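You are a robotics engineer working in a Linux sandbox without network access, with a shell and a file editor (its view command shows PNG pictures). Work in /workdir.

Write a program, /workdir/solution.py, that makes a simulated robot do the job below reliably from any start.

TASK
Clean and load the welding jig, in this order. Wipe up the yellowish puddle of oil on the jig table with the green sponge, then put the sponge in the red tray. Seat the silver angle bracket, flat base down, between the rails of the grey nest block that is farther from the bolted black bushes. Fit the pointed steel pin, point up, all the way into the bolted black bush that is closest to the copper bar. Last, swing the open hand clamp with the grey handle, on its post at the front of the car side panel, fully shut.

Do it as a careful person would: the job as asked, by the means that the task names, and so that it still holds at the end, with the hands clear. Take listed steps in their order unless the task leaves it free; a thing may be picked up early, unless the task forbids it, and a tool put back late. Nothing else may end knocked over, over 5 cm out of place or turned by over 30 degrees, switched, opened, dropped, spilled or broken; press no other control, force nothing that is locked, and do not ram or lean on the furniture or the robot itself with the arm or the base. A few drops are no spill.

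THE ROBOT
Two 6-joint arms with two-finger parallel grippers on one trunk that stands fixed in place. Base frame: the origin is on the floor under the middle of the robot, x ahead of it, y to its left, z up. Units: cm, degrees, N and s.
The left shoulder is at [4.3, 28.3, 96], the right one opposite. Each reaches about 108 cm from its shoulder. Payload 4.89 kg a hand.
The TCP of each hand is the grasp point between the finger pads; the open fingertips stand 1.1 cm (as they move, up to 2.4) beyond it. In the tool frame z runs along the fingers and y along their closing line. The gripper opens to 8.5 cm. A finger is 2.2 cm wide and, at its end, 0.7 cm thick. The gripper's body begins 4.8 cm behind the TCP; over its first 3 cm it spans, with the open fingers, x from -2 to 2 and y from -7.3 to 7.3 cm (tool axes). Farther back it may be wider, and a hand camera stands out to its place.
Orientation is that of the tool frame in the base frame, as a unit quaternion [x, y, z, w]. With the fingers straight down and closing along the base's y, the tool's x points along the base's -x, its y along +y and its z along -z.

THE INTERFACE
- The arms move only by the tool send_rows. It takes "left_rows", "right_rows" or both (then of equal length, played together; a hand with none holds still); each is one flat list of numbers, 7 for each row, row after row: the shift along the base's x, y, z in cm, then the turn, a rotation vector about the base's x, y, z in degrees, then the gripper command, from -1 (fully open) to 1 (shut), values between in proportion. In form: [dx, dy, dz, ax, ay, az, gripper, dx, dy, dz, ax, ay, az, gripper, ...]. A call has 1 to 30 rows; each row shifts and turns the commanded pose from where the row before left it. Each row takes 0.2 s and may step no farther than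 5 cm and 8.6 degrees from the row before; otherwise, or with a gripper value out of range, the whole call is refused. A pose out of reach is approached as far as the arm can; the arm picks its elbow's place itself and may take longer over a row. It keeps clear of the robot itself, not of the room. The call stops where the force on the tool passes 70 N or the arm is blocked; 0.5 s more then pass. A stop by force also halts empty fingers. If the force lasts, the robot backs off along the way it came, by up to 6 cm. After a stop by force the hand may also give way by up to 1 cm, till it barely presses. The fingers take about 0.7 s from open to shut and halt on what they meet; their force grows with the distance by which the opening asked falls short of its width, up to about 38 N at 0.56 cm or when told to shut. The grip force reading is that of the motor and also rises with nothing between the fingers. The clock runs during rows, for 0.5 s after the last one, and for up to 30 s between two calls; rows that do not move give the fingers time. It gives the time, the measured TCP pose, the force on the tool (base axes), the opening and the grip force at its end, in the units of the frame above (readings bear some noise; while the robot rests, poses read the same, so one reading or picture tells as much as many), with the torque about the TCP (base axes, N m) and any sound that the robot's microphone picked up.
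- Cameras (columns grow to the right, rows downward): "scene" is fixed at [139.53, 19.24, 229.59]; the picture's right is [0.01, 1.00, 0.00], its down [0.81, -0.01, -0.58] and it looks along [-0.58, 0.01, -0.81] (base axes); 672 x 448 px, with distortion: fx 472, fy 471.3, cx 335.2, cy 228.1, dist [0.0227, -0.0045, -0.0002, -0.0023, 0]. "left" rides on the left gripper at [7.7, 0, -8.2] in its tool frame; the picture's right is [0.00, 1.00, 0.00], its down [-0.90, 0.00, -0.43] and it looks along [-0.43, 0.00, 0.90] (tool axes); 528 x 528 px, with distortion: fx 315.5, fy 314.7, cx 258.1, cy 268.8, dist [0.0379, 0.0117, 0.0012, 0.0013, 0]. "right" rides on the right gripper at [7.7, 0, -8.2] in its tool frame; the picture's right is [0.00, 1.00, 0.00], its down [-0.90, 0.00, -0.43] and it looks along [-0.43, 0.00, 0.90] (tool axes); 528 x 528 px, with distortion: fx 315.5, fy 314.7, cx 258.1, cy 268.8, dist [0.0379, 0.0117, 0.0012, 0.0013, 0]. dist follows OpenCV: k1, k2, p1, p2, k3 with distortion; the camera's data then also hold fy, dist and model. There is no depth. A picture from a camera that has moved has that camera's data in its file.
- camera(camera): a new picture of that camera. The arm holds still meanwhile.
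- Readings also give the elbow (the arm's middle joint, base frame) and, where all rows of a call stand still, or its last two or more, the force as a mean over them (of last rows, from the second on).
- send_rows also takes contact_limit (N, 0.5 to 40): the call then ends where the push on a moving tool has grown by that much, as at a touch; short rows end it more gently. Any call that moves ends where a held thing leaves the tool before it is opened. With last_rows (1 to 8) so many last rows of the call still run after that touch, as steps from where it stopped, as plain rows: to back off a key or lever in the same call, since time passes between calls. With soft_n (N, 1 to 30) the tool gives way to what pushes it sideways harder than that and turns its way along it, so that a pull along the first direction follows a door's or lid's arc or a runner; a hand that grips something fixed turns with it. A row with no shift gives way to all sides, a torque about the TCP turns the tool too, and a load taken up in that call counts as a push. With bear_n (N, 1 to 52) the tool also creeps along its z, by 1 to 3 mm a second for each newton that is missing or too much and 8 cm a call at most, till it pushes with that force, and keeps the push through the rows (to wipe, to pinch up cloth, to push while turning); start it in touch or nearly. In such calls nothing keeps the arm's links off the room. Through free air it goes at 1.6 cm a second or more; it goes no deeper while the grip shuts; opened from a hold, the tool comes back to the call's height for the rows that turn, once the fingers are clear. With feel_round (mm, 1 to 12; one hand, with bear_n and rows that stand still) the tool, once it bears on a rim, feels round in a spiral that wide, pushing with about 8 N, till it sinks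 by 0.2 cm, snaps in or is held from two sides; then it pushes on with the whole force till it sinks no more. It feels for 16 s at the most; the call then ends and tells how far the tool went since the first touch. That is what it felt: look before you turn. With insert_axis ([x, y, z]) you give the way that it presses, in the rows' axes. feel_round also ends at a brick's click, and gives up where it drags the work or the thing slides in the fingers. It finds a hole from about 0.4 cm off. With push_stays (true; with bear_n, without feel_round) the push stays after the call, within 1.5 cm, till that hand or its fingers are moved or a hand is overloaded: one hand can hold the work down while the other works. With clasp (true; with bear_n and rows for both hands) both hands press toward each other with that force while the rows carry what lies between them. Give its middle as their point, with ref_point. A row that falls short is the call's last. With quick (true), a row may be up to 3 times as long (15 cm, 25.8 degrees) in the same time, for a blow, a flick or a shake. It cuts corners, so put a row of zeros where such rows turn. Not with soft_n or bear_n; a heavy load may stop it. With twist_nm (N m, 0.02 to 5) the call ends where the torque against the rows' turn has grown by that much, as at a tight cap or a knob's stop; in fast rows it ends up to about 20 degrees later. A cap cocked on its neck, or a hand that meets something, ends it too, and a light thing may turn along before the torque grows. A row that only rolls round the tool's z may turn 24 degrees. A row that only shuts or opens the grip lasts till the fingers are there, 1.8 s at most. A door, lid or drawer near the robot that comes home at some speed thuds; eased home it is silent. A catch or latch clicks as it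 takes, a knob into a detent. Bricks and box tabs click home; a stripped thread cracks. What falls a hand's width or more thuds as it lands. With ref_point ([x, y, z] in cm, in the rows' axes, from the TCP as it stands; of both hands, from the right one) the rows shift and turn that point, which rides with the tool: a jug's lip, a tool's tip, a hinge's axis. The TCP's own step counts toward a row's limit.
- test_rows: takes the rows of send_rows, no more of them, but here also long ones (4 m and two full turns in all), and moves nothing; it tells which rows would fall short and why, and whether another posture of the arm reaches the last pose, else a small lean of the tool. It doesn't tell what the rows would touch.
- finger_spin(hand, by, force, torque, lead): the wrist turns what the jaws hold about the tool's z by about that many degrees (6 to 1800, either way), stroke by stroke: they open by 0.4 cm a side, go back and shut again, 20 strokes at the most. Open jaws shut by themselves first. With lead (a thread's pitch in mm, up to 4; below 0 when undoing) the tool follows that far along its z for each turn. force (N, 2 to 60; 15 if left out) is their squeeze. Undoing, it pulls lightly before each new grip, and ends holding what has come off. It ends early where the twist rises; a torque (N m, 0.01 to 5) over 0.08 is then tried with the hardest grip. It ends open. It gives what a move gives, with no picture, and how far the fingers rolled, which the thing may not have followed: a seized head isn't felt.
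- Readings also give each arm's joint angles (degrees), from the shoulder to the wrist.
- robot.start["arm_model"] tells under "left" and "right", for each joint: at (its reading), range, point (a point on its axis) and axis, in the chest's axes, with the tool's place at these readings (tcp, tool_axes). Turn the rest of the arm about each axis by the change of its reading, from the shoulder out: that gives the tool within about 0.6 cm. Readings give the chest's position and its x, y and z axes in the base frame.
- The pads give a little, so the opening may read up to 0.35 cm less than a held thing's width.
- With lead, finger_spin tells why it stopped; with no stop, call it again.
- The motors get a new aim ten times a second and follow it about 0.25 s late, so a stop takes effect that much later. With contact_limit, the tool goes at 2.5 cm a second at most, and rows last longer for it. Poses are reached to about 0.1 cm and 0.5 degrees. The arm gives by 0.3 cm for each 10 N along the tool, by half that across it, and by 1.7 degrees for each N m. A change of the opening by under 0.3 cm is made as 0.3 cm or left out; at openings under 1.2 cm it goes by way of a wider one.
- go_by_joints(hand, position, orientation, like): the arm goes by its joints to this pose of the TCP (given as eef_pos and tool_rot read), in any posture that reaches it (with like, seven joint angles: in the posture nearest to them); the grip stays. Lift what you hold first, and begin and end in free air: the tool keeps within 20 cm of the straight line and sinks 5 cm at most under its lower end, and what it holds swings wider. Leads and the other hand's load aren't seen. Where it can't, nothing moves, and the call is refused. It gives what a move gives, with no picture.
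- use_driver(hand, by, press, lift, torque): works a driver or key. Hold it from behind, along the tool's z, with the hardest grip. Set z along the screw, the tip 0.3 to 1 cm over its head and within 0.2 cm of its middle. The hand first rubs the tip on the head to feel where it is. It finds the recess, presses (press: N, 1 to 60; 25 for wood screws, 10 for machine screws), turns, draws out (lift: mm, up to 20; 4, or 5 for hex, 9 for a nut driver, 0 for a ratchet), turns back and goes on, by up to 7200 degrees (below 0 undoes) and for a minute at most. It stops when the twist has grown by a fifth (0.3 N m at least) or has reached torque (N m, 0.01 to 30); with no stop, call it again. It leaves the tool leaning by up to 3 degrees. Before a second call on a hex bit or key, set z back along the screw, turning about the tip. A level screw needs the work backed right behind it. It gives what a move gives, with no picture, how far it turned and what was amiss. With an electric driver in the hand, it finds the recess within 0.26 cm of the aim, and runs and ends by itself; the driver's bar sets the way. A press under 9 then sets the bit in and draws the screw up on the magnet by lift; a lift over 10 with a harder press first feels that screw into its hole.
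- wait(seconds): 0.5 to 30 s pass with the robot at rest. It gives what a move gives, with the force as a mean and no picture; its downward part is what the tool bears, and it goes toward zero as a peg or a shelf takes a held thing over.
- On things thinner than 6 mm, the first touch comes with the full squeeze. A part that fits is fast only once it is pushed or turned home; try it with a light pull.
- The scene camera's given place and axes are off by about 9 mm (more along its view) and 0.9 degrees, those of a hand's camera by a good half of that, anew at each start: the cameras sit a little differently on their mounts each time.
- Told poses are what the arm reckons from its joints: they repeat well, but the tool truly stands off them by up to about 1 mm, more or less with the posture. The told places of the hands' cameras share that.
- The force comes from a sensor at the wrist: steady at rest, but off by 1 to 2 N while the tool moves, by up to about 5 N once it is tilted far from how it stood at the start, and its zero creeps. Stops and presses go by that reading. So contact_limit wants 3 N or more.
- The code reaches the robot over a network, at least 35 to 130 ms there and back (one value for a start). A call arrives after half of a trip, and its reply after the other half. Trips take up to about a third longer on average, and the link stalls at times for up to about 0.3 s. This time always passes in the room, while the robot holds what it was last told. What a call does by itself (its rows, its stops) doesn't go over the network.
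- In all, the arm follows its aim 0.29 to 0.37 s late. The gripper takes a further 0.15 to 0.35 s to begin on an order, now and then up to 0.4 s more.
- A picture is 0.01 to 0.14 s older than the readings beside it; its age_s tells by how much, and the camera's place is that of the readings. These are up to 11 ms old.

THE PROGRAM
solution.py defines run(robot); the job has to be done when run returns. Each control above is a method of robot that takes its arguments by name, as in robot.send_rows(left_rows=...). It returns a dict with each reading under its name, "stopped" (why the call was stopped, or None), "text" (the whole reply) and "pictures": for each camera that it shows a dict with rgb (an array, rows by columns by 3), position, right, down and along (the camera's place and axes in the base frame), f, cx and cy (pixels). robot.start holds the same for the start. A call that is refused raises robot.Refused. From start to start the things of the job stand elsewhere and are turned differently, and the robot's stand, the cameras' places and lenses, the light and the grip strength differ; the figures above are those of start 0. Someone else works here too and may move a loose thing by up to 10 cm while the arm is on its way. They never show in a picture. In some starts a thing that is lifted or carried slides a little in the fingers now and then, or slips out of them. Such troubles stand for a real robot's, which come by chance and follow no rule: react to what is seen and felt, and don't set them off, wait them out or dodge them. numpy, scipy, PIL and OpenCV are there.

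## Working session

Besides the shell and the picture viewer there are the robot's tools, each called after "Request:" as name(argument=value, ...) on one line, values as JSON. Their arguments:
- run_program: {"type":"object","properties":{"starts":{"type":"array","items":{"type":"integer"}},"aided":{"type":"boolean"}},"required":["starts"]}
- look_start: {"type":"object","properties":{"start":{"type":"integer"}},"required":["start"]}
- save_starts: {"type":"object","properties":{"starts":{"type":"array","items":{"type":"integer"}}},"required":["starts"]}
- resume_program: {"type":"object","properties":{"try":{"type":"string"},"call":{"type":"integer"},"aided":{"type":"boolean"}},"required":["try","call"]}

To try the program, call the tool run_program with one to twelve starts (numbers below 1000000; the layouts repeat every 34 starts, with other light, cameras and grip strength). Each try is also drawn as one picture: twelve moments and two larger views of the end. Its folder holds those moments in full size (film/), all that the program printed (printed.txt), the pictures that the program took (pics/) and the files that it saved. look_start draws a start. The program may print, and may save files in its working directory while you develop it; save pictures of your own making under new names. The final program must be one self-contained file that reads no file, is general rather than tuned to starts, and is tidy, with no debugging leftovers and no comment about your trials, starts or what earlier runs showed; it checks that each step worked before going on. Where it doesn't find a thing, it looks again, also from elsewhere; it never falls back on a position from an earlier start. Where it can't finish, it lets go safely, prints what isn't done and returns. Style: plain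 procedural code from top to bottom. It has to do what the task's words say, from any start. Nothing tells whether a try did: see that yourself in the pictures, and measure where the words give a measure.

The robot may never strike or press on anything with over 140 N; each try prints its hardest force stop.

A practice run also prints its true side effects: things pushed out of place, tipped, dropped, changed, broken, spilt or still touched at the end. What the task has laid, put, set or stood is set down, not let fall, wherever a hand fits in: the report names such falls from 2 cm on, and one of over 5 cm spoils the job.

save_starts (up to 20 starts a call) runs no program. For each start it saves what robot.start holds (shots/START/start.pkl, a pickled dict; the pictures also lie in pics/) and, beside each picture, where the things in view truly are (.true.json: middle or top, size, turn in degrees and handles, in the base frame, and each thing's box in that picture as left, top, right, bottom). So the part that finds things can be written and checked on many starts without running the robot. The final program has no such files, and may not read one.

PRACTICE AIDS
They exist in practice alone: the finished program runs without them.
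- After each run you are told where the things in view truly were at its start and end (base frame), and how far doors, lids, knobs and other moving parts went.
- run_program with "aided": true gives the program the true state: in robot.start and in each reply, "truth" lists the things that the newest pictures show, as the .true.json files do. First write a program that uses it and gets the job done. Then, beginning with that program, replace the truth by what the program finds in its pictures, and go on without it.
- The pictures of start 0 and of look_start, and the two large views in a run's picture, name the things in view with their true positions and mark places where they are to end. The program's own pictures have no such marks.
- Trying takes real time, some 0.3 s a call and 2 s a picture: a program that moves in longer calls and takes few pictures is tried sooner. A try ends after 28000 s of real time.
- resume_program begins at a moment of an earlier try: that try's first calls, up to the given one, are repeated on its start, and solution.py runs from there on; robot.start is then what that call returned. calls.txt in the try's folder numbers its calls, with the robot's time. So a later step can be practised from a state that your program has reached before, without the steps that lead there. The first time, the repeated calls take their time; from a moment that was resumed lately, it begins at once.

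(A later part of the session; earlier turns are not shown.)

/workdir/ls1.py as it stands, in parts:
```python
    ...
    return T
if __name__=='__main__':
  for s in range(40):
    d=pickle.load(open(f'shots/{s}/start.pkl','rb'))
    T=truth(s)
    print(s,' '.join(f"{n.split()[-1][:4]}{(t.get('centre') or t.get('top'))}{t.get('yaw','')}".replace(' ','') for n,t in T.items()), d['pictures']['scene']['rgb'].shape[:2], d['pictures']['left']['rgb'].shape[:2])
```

```bash
cd /workdir; cat > mont.py <<'E'
import pickle,sys,numpy as np,cv2
def mont(ims,cols,out,scale=1):
    h=max(i.shape[0] for i in ims); w=max(i.shape[1] for i in ims)
    rows=(len(ims)+cols-1)//cols
    M=np.zeros((rows*h,cols*w,3),np.uint8)
    for k,i in enumerate(ims): M[k//cols*h:k//cols*h+i.shape[0],k%cols*w:k%cols*w+i.shape[1]]=i
    if scale!=1: M=cv2.resize(M,None,fx=scale,fy=scale,interpolation=cv2.INTER_AREA if scale<1 else cv2.INTER_CUBIC)
    cv2.imwrite(out,M[:,:,::-1])
if __name__=='__main__':
    cam=sys.argv[1]; ims=[]
    for s in sys.argv[4:]:
        im=pickle.load(open(f'shots/{s}/start.pkl','rb'))['pictures'][cam]['rgb'].copy()
        cv2.putText(im,s,(5,20),0,0.7,(255,0,255),2); ims.append(im)
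    mont(ims,int(sys.argv[3]),sys.argv[2])
E
mkdir -p v; python3 mont.py scene v/a.png 3 1 2 3 6 9 12 28 30 32; python3 mont.py left v/b.png 3 1 6 28 30 32 24;  python3 mont.py right v/c.png 3 1 8 28 30 32 24
```

```text
(no output)
```

View /workdir/v/a.png

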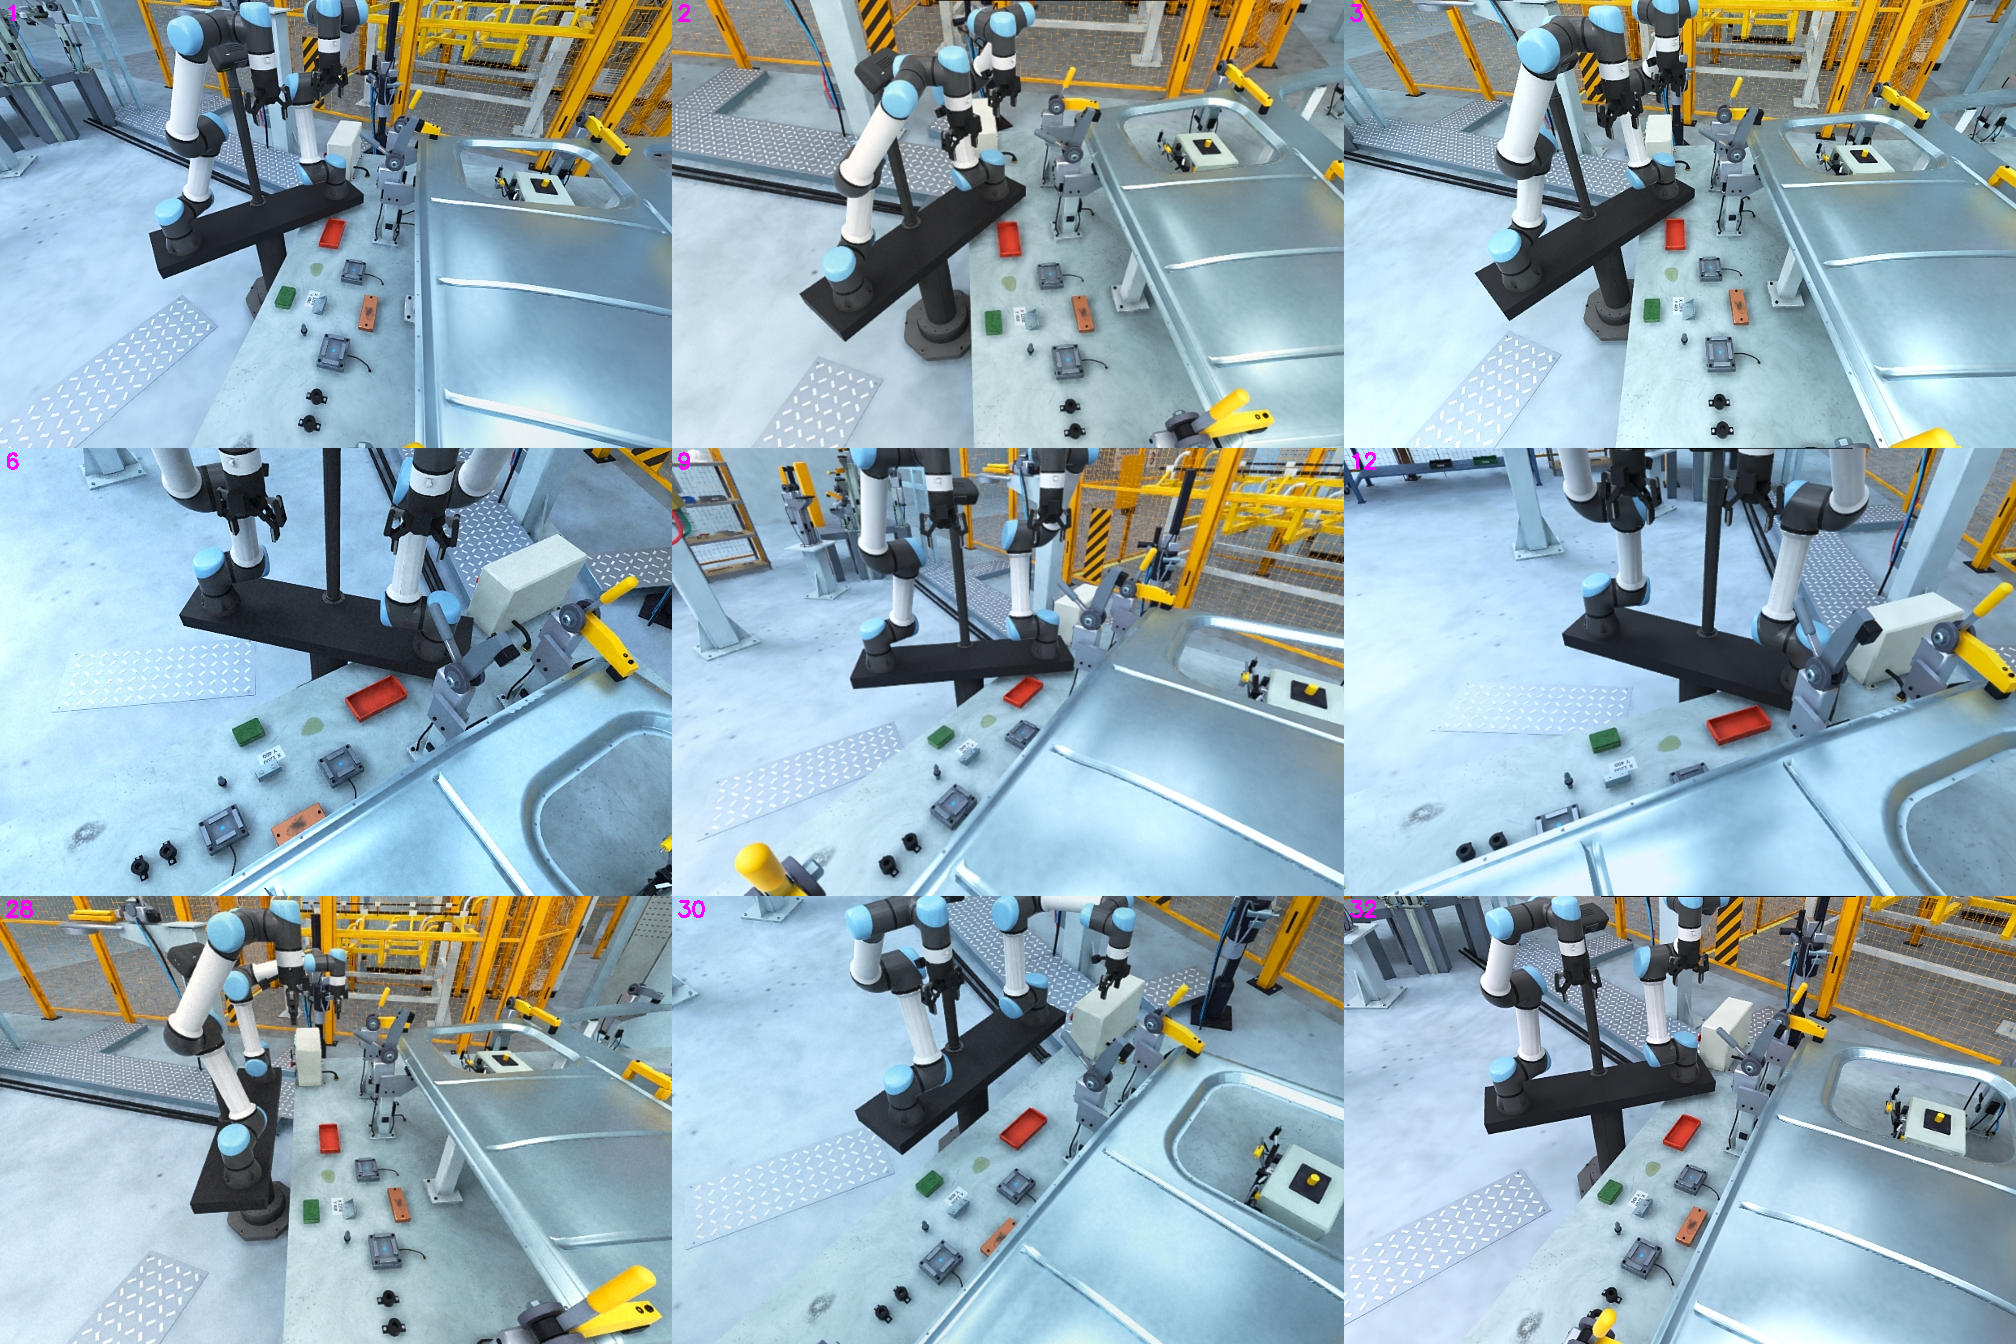

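View /workdir/v/b.png

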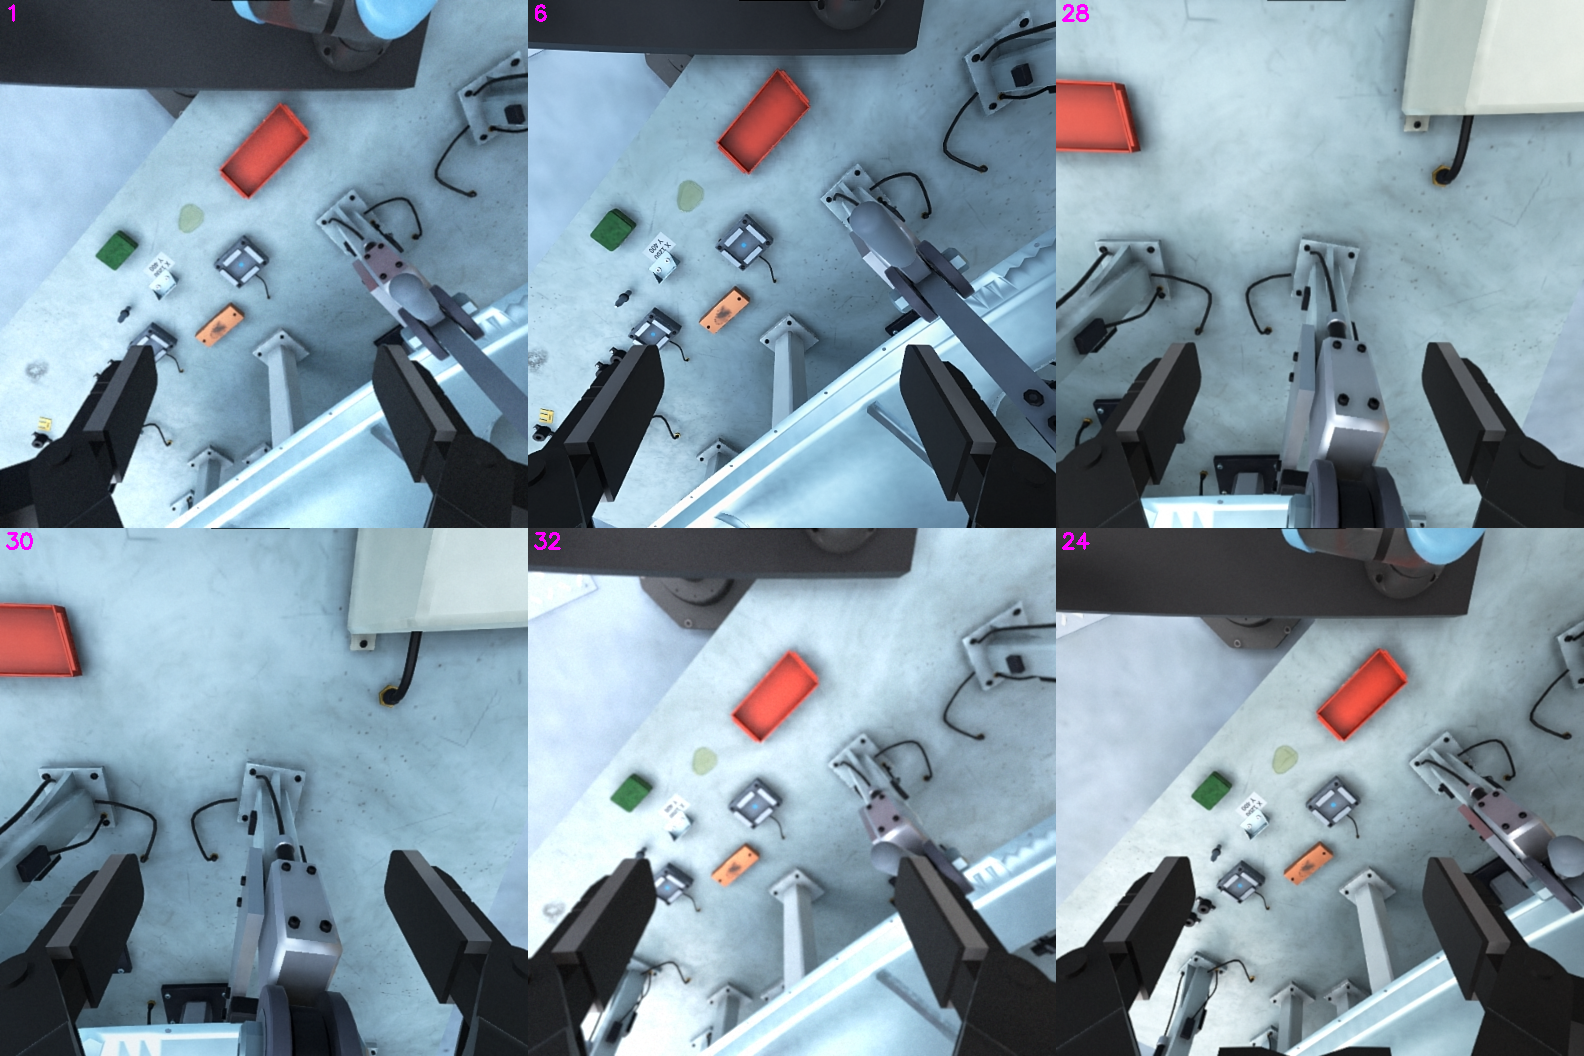

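View /workdir/v/c.png

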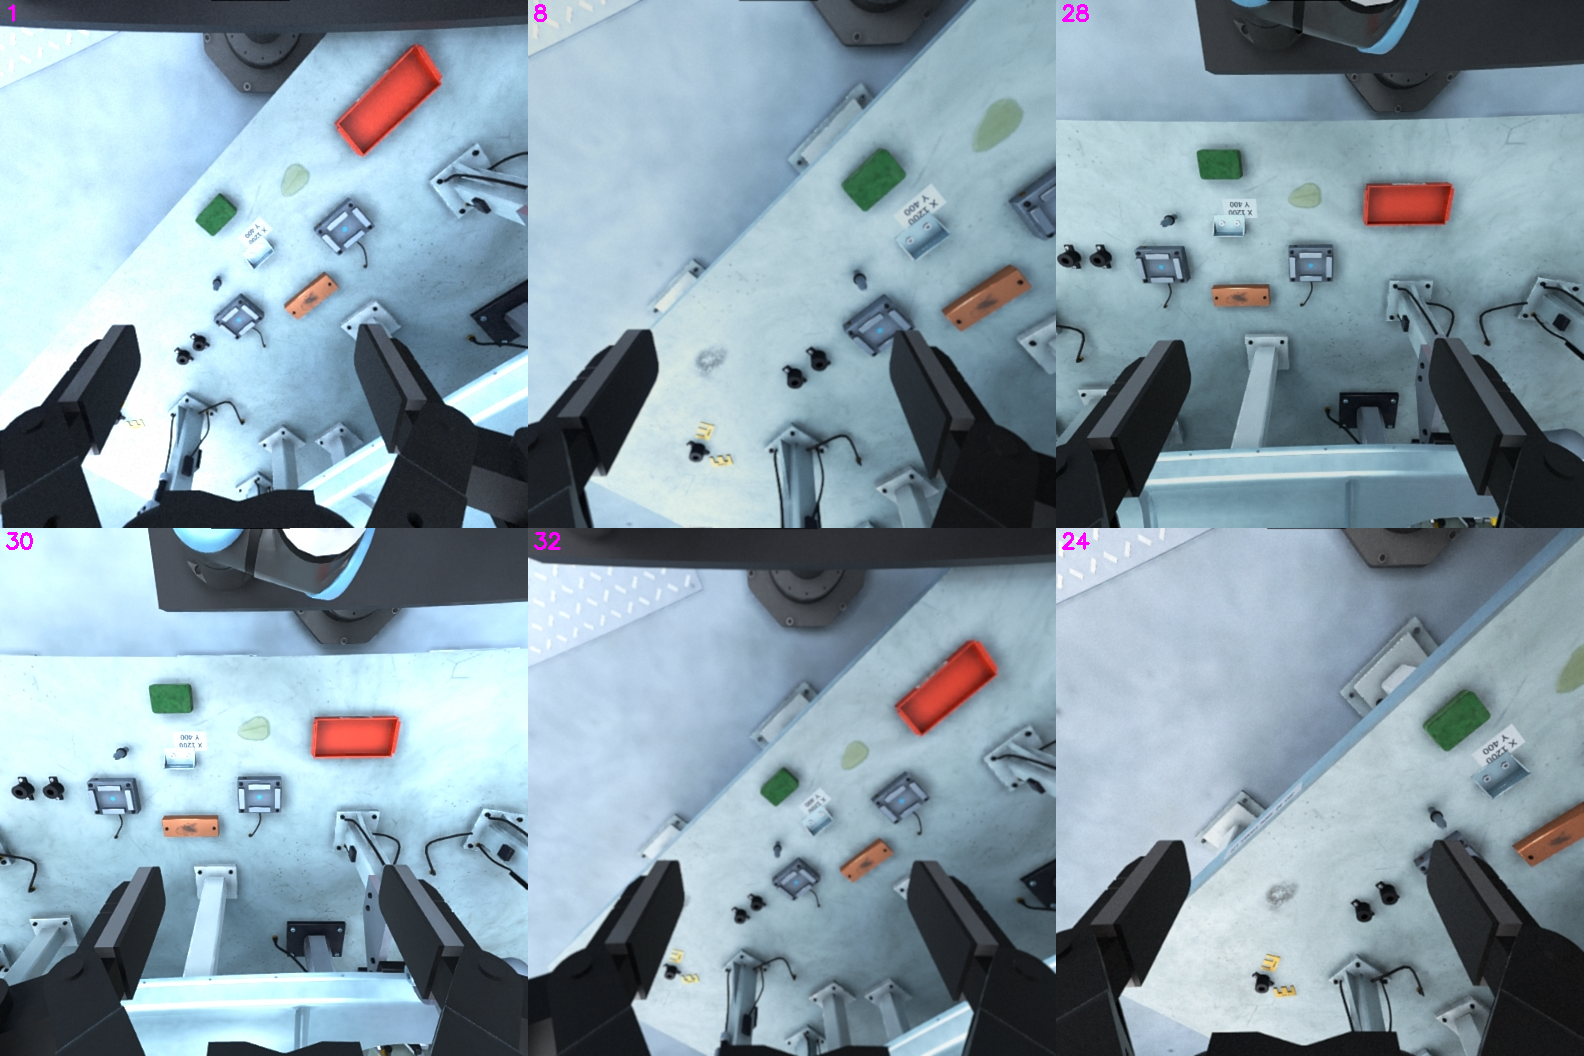

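```bash
cd /workdir; mkdir -p dev; cat > dev/xlib.py <<'E'
import numpy as np, cv2, pickle, time
from scipy.spatial.transform import Rotation as Rot
from scipy.optimize import least_squares
np.set_printoptions(precision=2,suppress=True,linewidth=160)
R0=np.diag([-1.,1,-1])
def rz(a): return Rot.from_euler('z',a,degrees=True).as_matrix()
def ry(a): return Rot.from_euler('y',a,degrees=True).as_matrix()
def rx(a): return Rot.from_euler('x',a,degrees=True).as_matrix()
def tool(yaw,lean=0,roll=0): return rz(yaw)@ry(-lean)@rx(roll)@R0
class B: pass
S=B()
def init(robot):
    S.robot=robot; S.r=robot.start; S.grip={'left':-1,'right':-1}; S.n=0; S.log=[]
def pose(h): return np.array(S.r[h+'_eef_pos']),Rot.from_quat(S.r[h+'_tool_rot']).as_matrix()
def send(h,rows,**k):
    for i in range(0,len(rows),30):
        S.r=S.robot.send_rows(**{h+'_rows':[float(x) for r in rows[i:i+30] for x in r]},**k)
        if S.r['stopped']: print('STOP',S.r['stopped']); break
    return S.r
def rows_to(h,p,R=None,step=4.,turn=7.):
    p0,Rc=pose(h)
    if R is None: R=Rc
    d=np.array(p,float)-p0; w=Rot.from_matrix(R@Rc.T).as_rotvec(degrees=True)
    n=int(max(1,np.ceil(np.linalg.norm(d)/step),np.ceil(np.linalg.norm(w)/turn)))
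    return [[*(d/n),*(w/n),S.grip[h]]]*n
def move(h,p,R=None,step=4.,turn=7.,**k):
    if R is None: R=pose(h)[1]
    r=send(h,rows_to(h,p,R,step,turn),**k)
    p1,R1=pose(h)
    print('move',h,np.array(p,float),'err',p1-p,round(np.degrees(Rot.from_matrix(R1@R.T).magnitude()),2),'q',r[h+'_joint angles'],'F',r[h+'_contact_force'],'t',r['clock'])
    return r
def grip(h,g):
    S.grip[h]=g; r=send(h,[[0,0,0,0,0,0,g]]); print('grip',g,r[h+'_gripper_width'],r[h+'_grasp_force']); return r
def snap(c,tag=''):
    r=S.robot.camera(camera=c); S.r={**S.r,**r}
    pickle.dump(dict(r,cam=c,tag=tag),open(f'snap{S.n:03d}_{tag}.pkl','wb')); S.n+=1
    return r['pictures'][c]
CAM=np.array([7.7,0,-8.2])
def aim(target,R,dist,row=-12):
    a=np.radians(25.5+row); d=np.array([-np.sin(a),0,np.cos(a)])
    return np.array(target,float)-R@(CAM+d*dist)
def T(name):
    for t in S.robot.start['truth'] if isinstance(S.robot.start['truth'],list) else S.robot.start['truth']['things']:
        if name in t['name']: return t
E
cat > dev/e1.py <<'E'
def run(robot):
    init(robot)
    print(type(robot.start['truth']), [m for m in dir(robot) if not m.startswith('_')])
    h='right'
    r=move(h,[50,-8,115],tool(20))
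    print(r['text']); print(r.keys(), r['pictures'].keys())
    snap(h,'over')
    print(S.r['text'])
    for name,tg,dist in [('sponge',[53.7,-12.7,72],24),('oil',[43,4,71],24),('bracket',[64.3,-2.1,72],21),('nest',[57.3,20.5,74],21),('pin',[72.8,-13.4,75],21)]:
        for yaw,lean in [(45,0),(0,20),(90,0)]:
            R=tool(yaw,lean); move(h,aim(tg,R,dist),R); snap(h,name)
    for yaw,lean in [(10,20),(45,20),(0,45)]:
        R=tool(yaw,lean); move(h,aim([95.5,-20.5,74],R,21),R); snap(h,'bush')
    move(h,[60,-15,110],tool(20))
    h='left'
    for p,R in [([30,25,143],tool(45,0)),([28,31,140],tool(45,30)),([40,25,140],tool(90,30)),([52,25,135],tool(110,45))]:
        move(h,p,R); snap(h,'clamp')
    snap('scene','end')
E
cat dev/xlib.py dev/e1.py > solution.py
```

```text
(no output)
```

Request:
run_program(starts=[1], aided=true)

```text
start 1: the program ran to its end; ended at 62 s after 48 calls; force stops 0; side effects: pad was laid on the spill, not wiped over it; picture: runs/003_start1/film.png
truly, at the start (base frame, cm): scouring sponge middle [53.7, -12.7, 72.6]; shim tray middle [29.0, 26.2, 72.5], turned -45.0 degrees; gusset bracket middle [64.3, -2.1, 72.8], turned -45.0 degrees; left bracket nest top [57.3, 20.5, 74.0], turned -45.0 degrees; locating pin middle [72.8, -13.4, 75.0], turned -45.0 degrees; left pin bush top [95.5, -20.5, 71.0], turned -45.0 degrees; front middle hand clamp middle [45.2, 48.1, 125.0], turned to 75.0 degrees (shut 0.0, open 75.0)
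truly, at the end (base frame, cm): scouring sponge middle [53.7, -12.7, 72.6]; shim tray middle [29.0, 26.2, 72.5], turned -45.0 degrees; gusset bracket middle [64.3, -2.1, 72.8], turned -45.0 degrees; left bracket nest top [57.3, 20.5, 74.0], turned -45.0 degrees; locating pin middle [72.8, -13.4, 75.0], turned -45.0 degrees; left pin bush top [95.5, -20.5, 71.0], turned -45.0 degrees; front middle hand clamp middle [45.2, 48.1, 125.0], turned to 75.0 degrees (shut 0.0, open 75.0)
truly, parts that move: front middle hand clamp turns from 0 (shut) to 75 (open) degrees: 75 at the start, 75 to 75 on the way, 75 at the end
3] t 13.1
move right [39.79  4.   85.94] err [0.03 0.01 0.03] 0.35 q [46.1, 21.0, 0.0, 117.7, 153.0, 104.1, 44.3] F [0.0, -0.7, 0.0] t 15.5
move right [43.    6.1  86.14] err [ 0.03  0.03 -0.06] 0.42 q [39.7, 25.5, 0.0, 102.4, 127.9, 90.1, -50.7] F [0.4, -0.1, -0.3] t 19.1
move right [66.28 -0.12 84.22] err [ 0.04 -0.04  0.02] 0.48 q [24.2, 41.6, 0.0, 77.9, 119.1, 89.9, -20.8] F [0.6, -0.2, -0.2] t 21.2
move right [62.75 -2.1  84.44] err [-0.08  0.07 -0.13] 0.38 q [27.4, 33.9, 0.0, 100.2, 152.1, 99.3, 25.9] F [0.4, -0.1, 0.3] t 23.6
move right [64.3   0.7  84.22] err [ 0.1  -0.08  0.01] 0.4 q [25.4, 40.0, 0.0, 80.9, 121.1, 89.8, -64.5] F [0.4, -0.4, -0.5] t 27.2
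move right [59.28 22.48 86.22] err [-0.06 -0.05 -0.1 ] 0.29 q [41.2, 54.8, 0.0, 50.1, 104.6, 90.0, -3.9] F [-0.4, -0.7, -0.4] t 29.4
move right [55.75 20.5  86.44] err [ 0.05 -0.01  0.08] 0.59 q [46.1, 44.8, 0.0, 74.9, 134.3, 104.2, 44.6] F [0.2, -0.1, -0.7] t 31.8
move right [57.3  23.3  86.22] err [ 0.04  0.01 -0.04] 0.55 q [42.6, 53.6, 0.0, 52.5, 106.4, 90.0, -47.9] F [0.4, 0.1, -0.1] t 35.4
move right [ 74.78 -11.42  87.22] err [-0.01  0.    0.02] 0.46 q [13.6, 41.9, 0.0, 72.5, 114.2, 89.7, -31.3] F [0.9, -0.1, -0.7] t 38.2
move right [ 71.25 -13.4   87.44] err [0.   0.1  0.02] 0.52 q [14.8, 32.5, 0.0, 97.0, 148.6, 95.5, 14.1] F [0.8, -0.5, 0.0] t 40.4
move right [ 72.8  -10.6   87.22] err [-0.03 -0.06 -0.04] 0.16 q [14.6, 40.0, 0.0, 75.9, 115.8, 89.9, -75.3] F [0.5, -0.7, -1.2] t 44.0
move right [ 93.97 -20.77  86.44] err [0.06 0.04 0.03] 0.41 q [4.6, 56.0, 0.0, 54.7, 130.4, 88.2, -4.9] F [-0.1, 0.9, 0.4] t 47.2
move right [ 94.4  -21.6   86.44] err [ 0.05 -0.01 -0.03] 0.44 q [0.8, 57.4, 0.0, 51.1, 123.4, 76.1, -42.7] F [-0.1, -0.2, -0.7] t 49.2
move right [ 88.84 -20.5   84.62] err [-0.11  0.07  0.08] 0.21 q [7.0, 51.2, 0.0, 84.2, 180.3, 94.9, 5.1] F [-0.1, 0.5, -0.5] t 51.5
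move right [ 60. -15. 110.] err [ 0.07 -0.1  -0.13] 0.32 q [13.6, 13.3, 0.0, 81.6, 95.0, 90.0, -6.1] F [1.1, -0.3, 0.1] t 54.3
move left [ 30.  25. 143.] err [0.01 0.01 0.02] 0.12 q [8.2, -12.6, 0.0, 53.2, 40.5, 90.0, 53.3] F [0.3, 0.3, 0.1] t 56.4
move left [ 28.  31. 140.] err [ 0.02 -0.06  0.06] 0.39 q [21.4, -28.3, 0.0, 78.2, 63.1, 117.4, 62.9] F [1.8, -0.4, 0.0] t 58.2
move left [ 40.  25. 140.] err [-0.04  0.03 -0.09] 0.3 q [23.2, 3.4, 0.0, 47.7, 38.1, 117.5, 116.6] F [2.2, 1.4, 2.3] t 60.3
move left [ 52.  25. 135.] err [-0.02  0.04  0.06] 0.52 q [19.8, 29.6, 0.0, 21.3, 18.8, 122.5, 139.3] F [2.9, 2.1, 5.0] t 61.9
```

```bash
cd /workdir; ls runs/003_start1 runs/003_start1/pics | head -80 | tr '\n' ' '; head -c 3500 runs/003_start1/printed.txt; cat > ms.py <<'E'
import pickle,sys,glob,cv2
from mont import mont
d=sys.argv[1]; ims=[]
for k in sys.argv[4:]:
    f=glob.glob(f'{d}/snap{int(k):03d}_*.pkl')[0]; r=pickle.load(open(f,'rb'))
    im=r['pictures'][r['cam']]['rgb'].copy(); cv2.putText(im,k,(5,20),0,0.7,(255,0,255),2); ims.append(im)
mont(ims,int(sys.argv[3]),sys.argv[2])
E
python3 ms.py runs/003_start1 v/a.png 3 0 1 2 4 7 8 9 10 11; python3 ms.py runs/003_start1 v/b.png 3 13 14 16 17 18 19 20 21 22
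```

```text
runs/003_start1: calls.txt film film.png pics printed.txt snap000_over.pkl snap001_sponge.pkl snap002_sponge.pkl snap003_sponge.pkl snap004_oil.pkl snap005_oil.pkl snap006_oil.pkl snap007_bracket.pkl snap008_bracket.pkl snap009_bracket.pkl snap010_nest.pkl snap011_nest.pkl snap012_nest.pkl snap013_pin.pkl snap014_pin.pkl snap015_pin.pkl snap016_bush.pkl snap017_bush.pkl snap018_bush.pkl snap019_clamp.pkl snap020_clamp.pkl snap021_clamp.pkl snap022_clamp.pkl snap023_end.pkl solution.py  runs/003_start1/pics: 000_left.json 000_left.png 000_right.json 000_right.png 000_scene.json 000_scene.png 002_right.json 002_right.png 004_right.json 004_right.png 007_right.json 007_right.png 010_right.json 010_right.png 012_right.json 012_right.png 014_right.json 014_right.png 017_right.json 017_right.png 019_right.json 019_right.png 021_right.json 021_right.png 024_right.json 024_right.png 026_right.json 026_right.png 028_right.json 028_right.png 031_right.json 031_right.png 033_right.json 033_right.png 036_right.json 036_right.png 038_right.json 038_right.png 041_right.json 041_right.png 043_right.json 043_right.png 045_right.json 045_right.png 049_left.json 049_left.png 051_left.json <class 'list'> ['Refused', 'start']
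move right [ 50.  -8. 115.] err [-0.02  0.02  0.07] 0.27 q [23.7, 6.3, 0.0, 82.2, 88.8, 89.8, 3.9] F [0.3, -0.8, 0.3] t 2.6
clock: 2.6
left_eef_pos: [29.81, 24.79, 143.36]
left_tool_rot: [0.001, 1.0, 0.0, -0.001]
left_contact_force: [0.2, 0.3, 0.1]
left_moment: [-0.04, 0.03, 0.01]
left_gripper_width: 8.53
left_grasp_force: 0.1
left_joint angles: [8.7, -12.3, 0.0, 52.2, 39.9, 90.0, 8.6]
left_elbow: [-3.0, 42.71, 137.49]
right_eef_pos: [49.98, -7.98, 115.07]
right_tool_rot: [-0.173, 0.985, 0.002, 0.001]
right_contact_force: [0.3, -0.8, 0.3]
right_moment: [0.09, 0.03, 0.0]
right_gripper_width: 8.53
right_grasp_force: 0.0
right_joint angles: [23.7, 6.3, 0.0, 82.2, 88.8, 89.8, 3.9]
right_elbow: [10.01, -39.5, 138.19]
right joints allow a turn about the tool's z of: [170.0, -170.0]
chest position: [0.01, 0.01, 95.99]
chest axes: [[1.0, 0.0, -0.0001], [0.0, 1.0, 0.0], [0.0001, 0.0, 1.0]]
dict_keys(['stopped', 'text', 'clock', 'left_eef_pos', 'left_tool_rot', 'left_contact_force', 'left_moment', 'left_gripper_width', 'left_grasp_force', 'left_joint angles', 'left_elbow', 'right_eef_pos', 'right_tool_rot', 'right_contact_force', 'right_moment', 'right_gripper_width', 'right_grasp_force', 'right_joint angles', 'right_elbow', "right joints allow a turn about the tool's z of", 'chest position', 'chest axes', 'truth', 'pictures']) dict_keys([])
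taken
move right [ 55.18 -11.22  87.14] err [0.01 0.04 0.01] 0.33 q [18.8, 21.7, 0.0, 106.3, 127.8, 90.2, -26.2] F [0.5, -0.6, 0.3] t 5.0
move right [ 50.49 -12.7   86.94] err [-0.   -0.06 -0.05] 0.26 q [22.2, 14.6, 0.0, 127.0, 160.3, 97.5, 20.8] F [0.5, 0.6, -0.4] t 7.3
move right [ 53.7  -10.6   87.14] err [0.04 0.03 0.06] 0.53 q [19.7, 20.4, 0.0, 108.2, 128.8, 89.9, -69.9] F [0.3, -0.3, 0.5] t 10.9
move right [44.48  5.48 86.14] err [-0.08 -0.05 -0.04] 0.12 q [38.3, 25.8, 0.0, 101.8, 127.6, 89.9, -6.8] F [0.4, -0.8, -0.3] t 13.1
move right [39.79  4.   85.94] err [0.03 0.01 0.03] 0.35 q [46.1, 21.0, 0.0, 117.7, 153.0, 104.1, 44.3] F [0.0, -0.7, 0.0] t 15.5
move right [43.    6.1  86.14] err [ 0.03  0.03 -0.06] 0.42 q [39.7, 25.5, 0.0, 102.4, 127.9, 90.1, -50.7] F [0.4, -0.1, -0.3] t 19.1
move right [66.28 -0.12 84.22] err [ 0.04 -0.04  0.02] 0.48 q [24.2, 41.6, 0.0, 77.9, 119.1, 89.9, -20.8] F [0.6, -0.2, -0.2] t 21.2
move right [62.75 -2.1  84.44] err [-0.08  0.07 -0.13] 0.38 q [27.4, 33.9, 0.0, 100.2, 152.1, 99.3, 25.9] F [0.4, -0.1, 0.3] t 23.6
move right [64.3   0.7  84.22] err [ 0.1  -0.08  0.01] 0.4 q [25.4, 40.0, 0.0, 80.9, 121.1, 89.8, -64.5] F [0.4, -0.4, -0.5] t 27.2
move right [59.28 22.48 86.22] err [-0.06 -0.05 -0.1 ] 0.29 q [41.2, 54.8, 0.0, 50.1, 104.6, 90.0, -3.9] F [-0.4, -0.7, -0.4] t 29.4
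move right [55.75 20.5  86.44] err [ 0.05 -0.01  0.08] 0.59 q [46.1, 44.8, 0.0, 74.9, 134.3, 104.2, 44.6] F [0.2, -0.1, -0.7] t 31.8
move right [57.3  23.3  86.22] err [ 0.04  0.01 -0.04] 0.55 q [42.6, 53.6, 0.0, 52.5, 106.4, 90.0, -47.9] F [0.4, 0.1, -0.1] t 35.4
move right [ 74.78 -11.42  87.22] err [-0.01  0.    0.02] 0.46 q [13.6, 41.9, 0.0, 72.5, 114.2, 89.7, -31.3] F [0.9, -0.1, -0.7] t 38.2
move right [ 71.25 -13.4   87.44] err [0.   0.1  0.02] 0.52 q [14.8, 32.5, 0.0, 97.0, 148.6, 95.5, 14.1] F [0.8, -0.5, 0.0] t 40.4
move right [ 72.8  -10.6   87.22] err [-0.03 -0.06 -0.04] 0.16 q [14.6, 40.0, 0.0, 75.9, 115.8, 89.9, -75.3] F [0.5, -0.7, -1.2] t 44.0
move right [ 93.97 -20.77  86.44] err [0.06 0.04 0.03] 0.41 q [4.6, 56.0, 0.0, 54.7, 130.4, 88.2, -4.9] F [-0.
```

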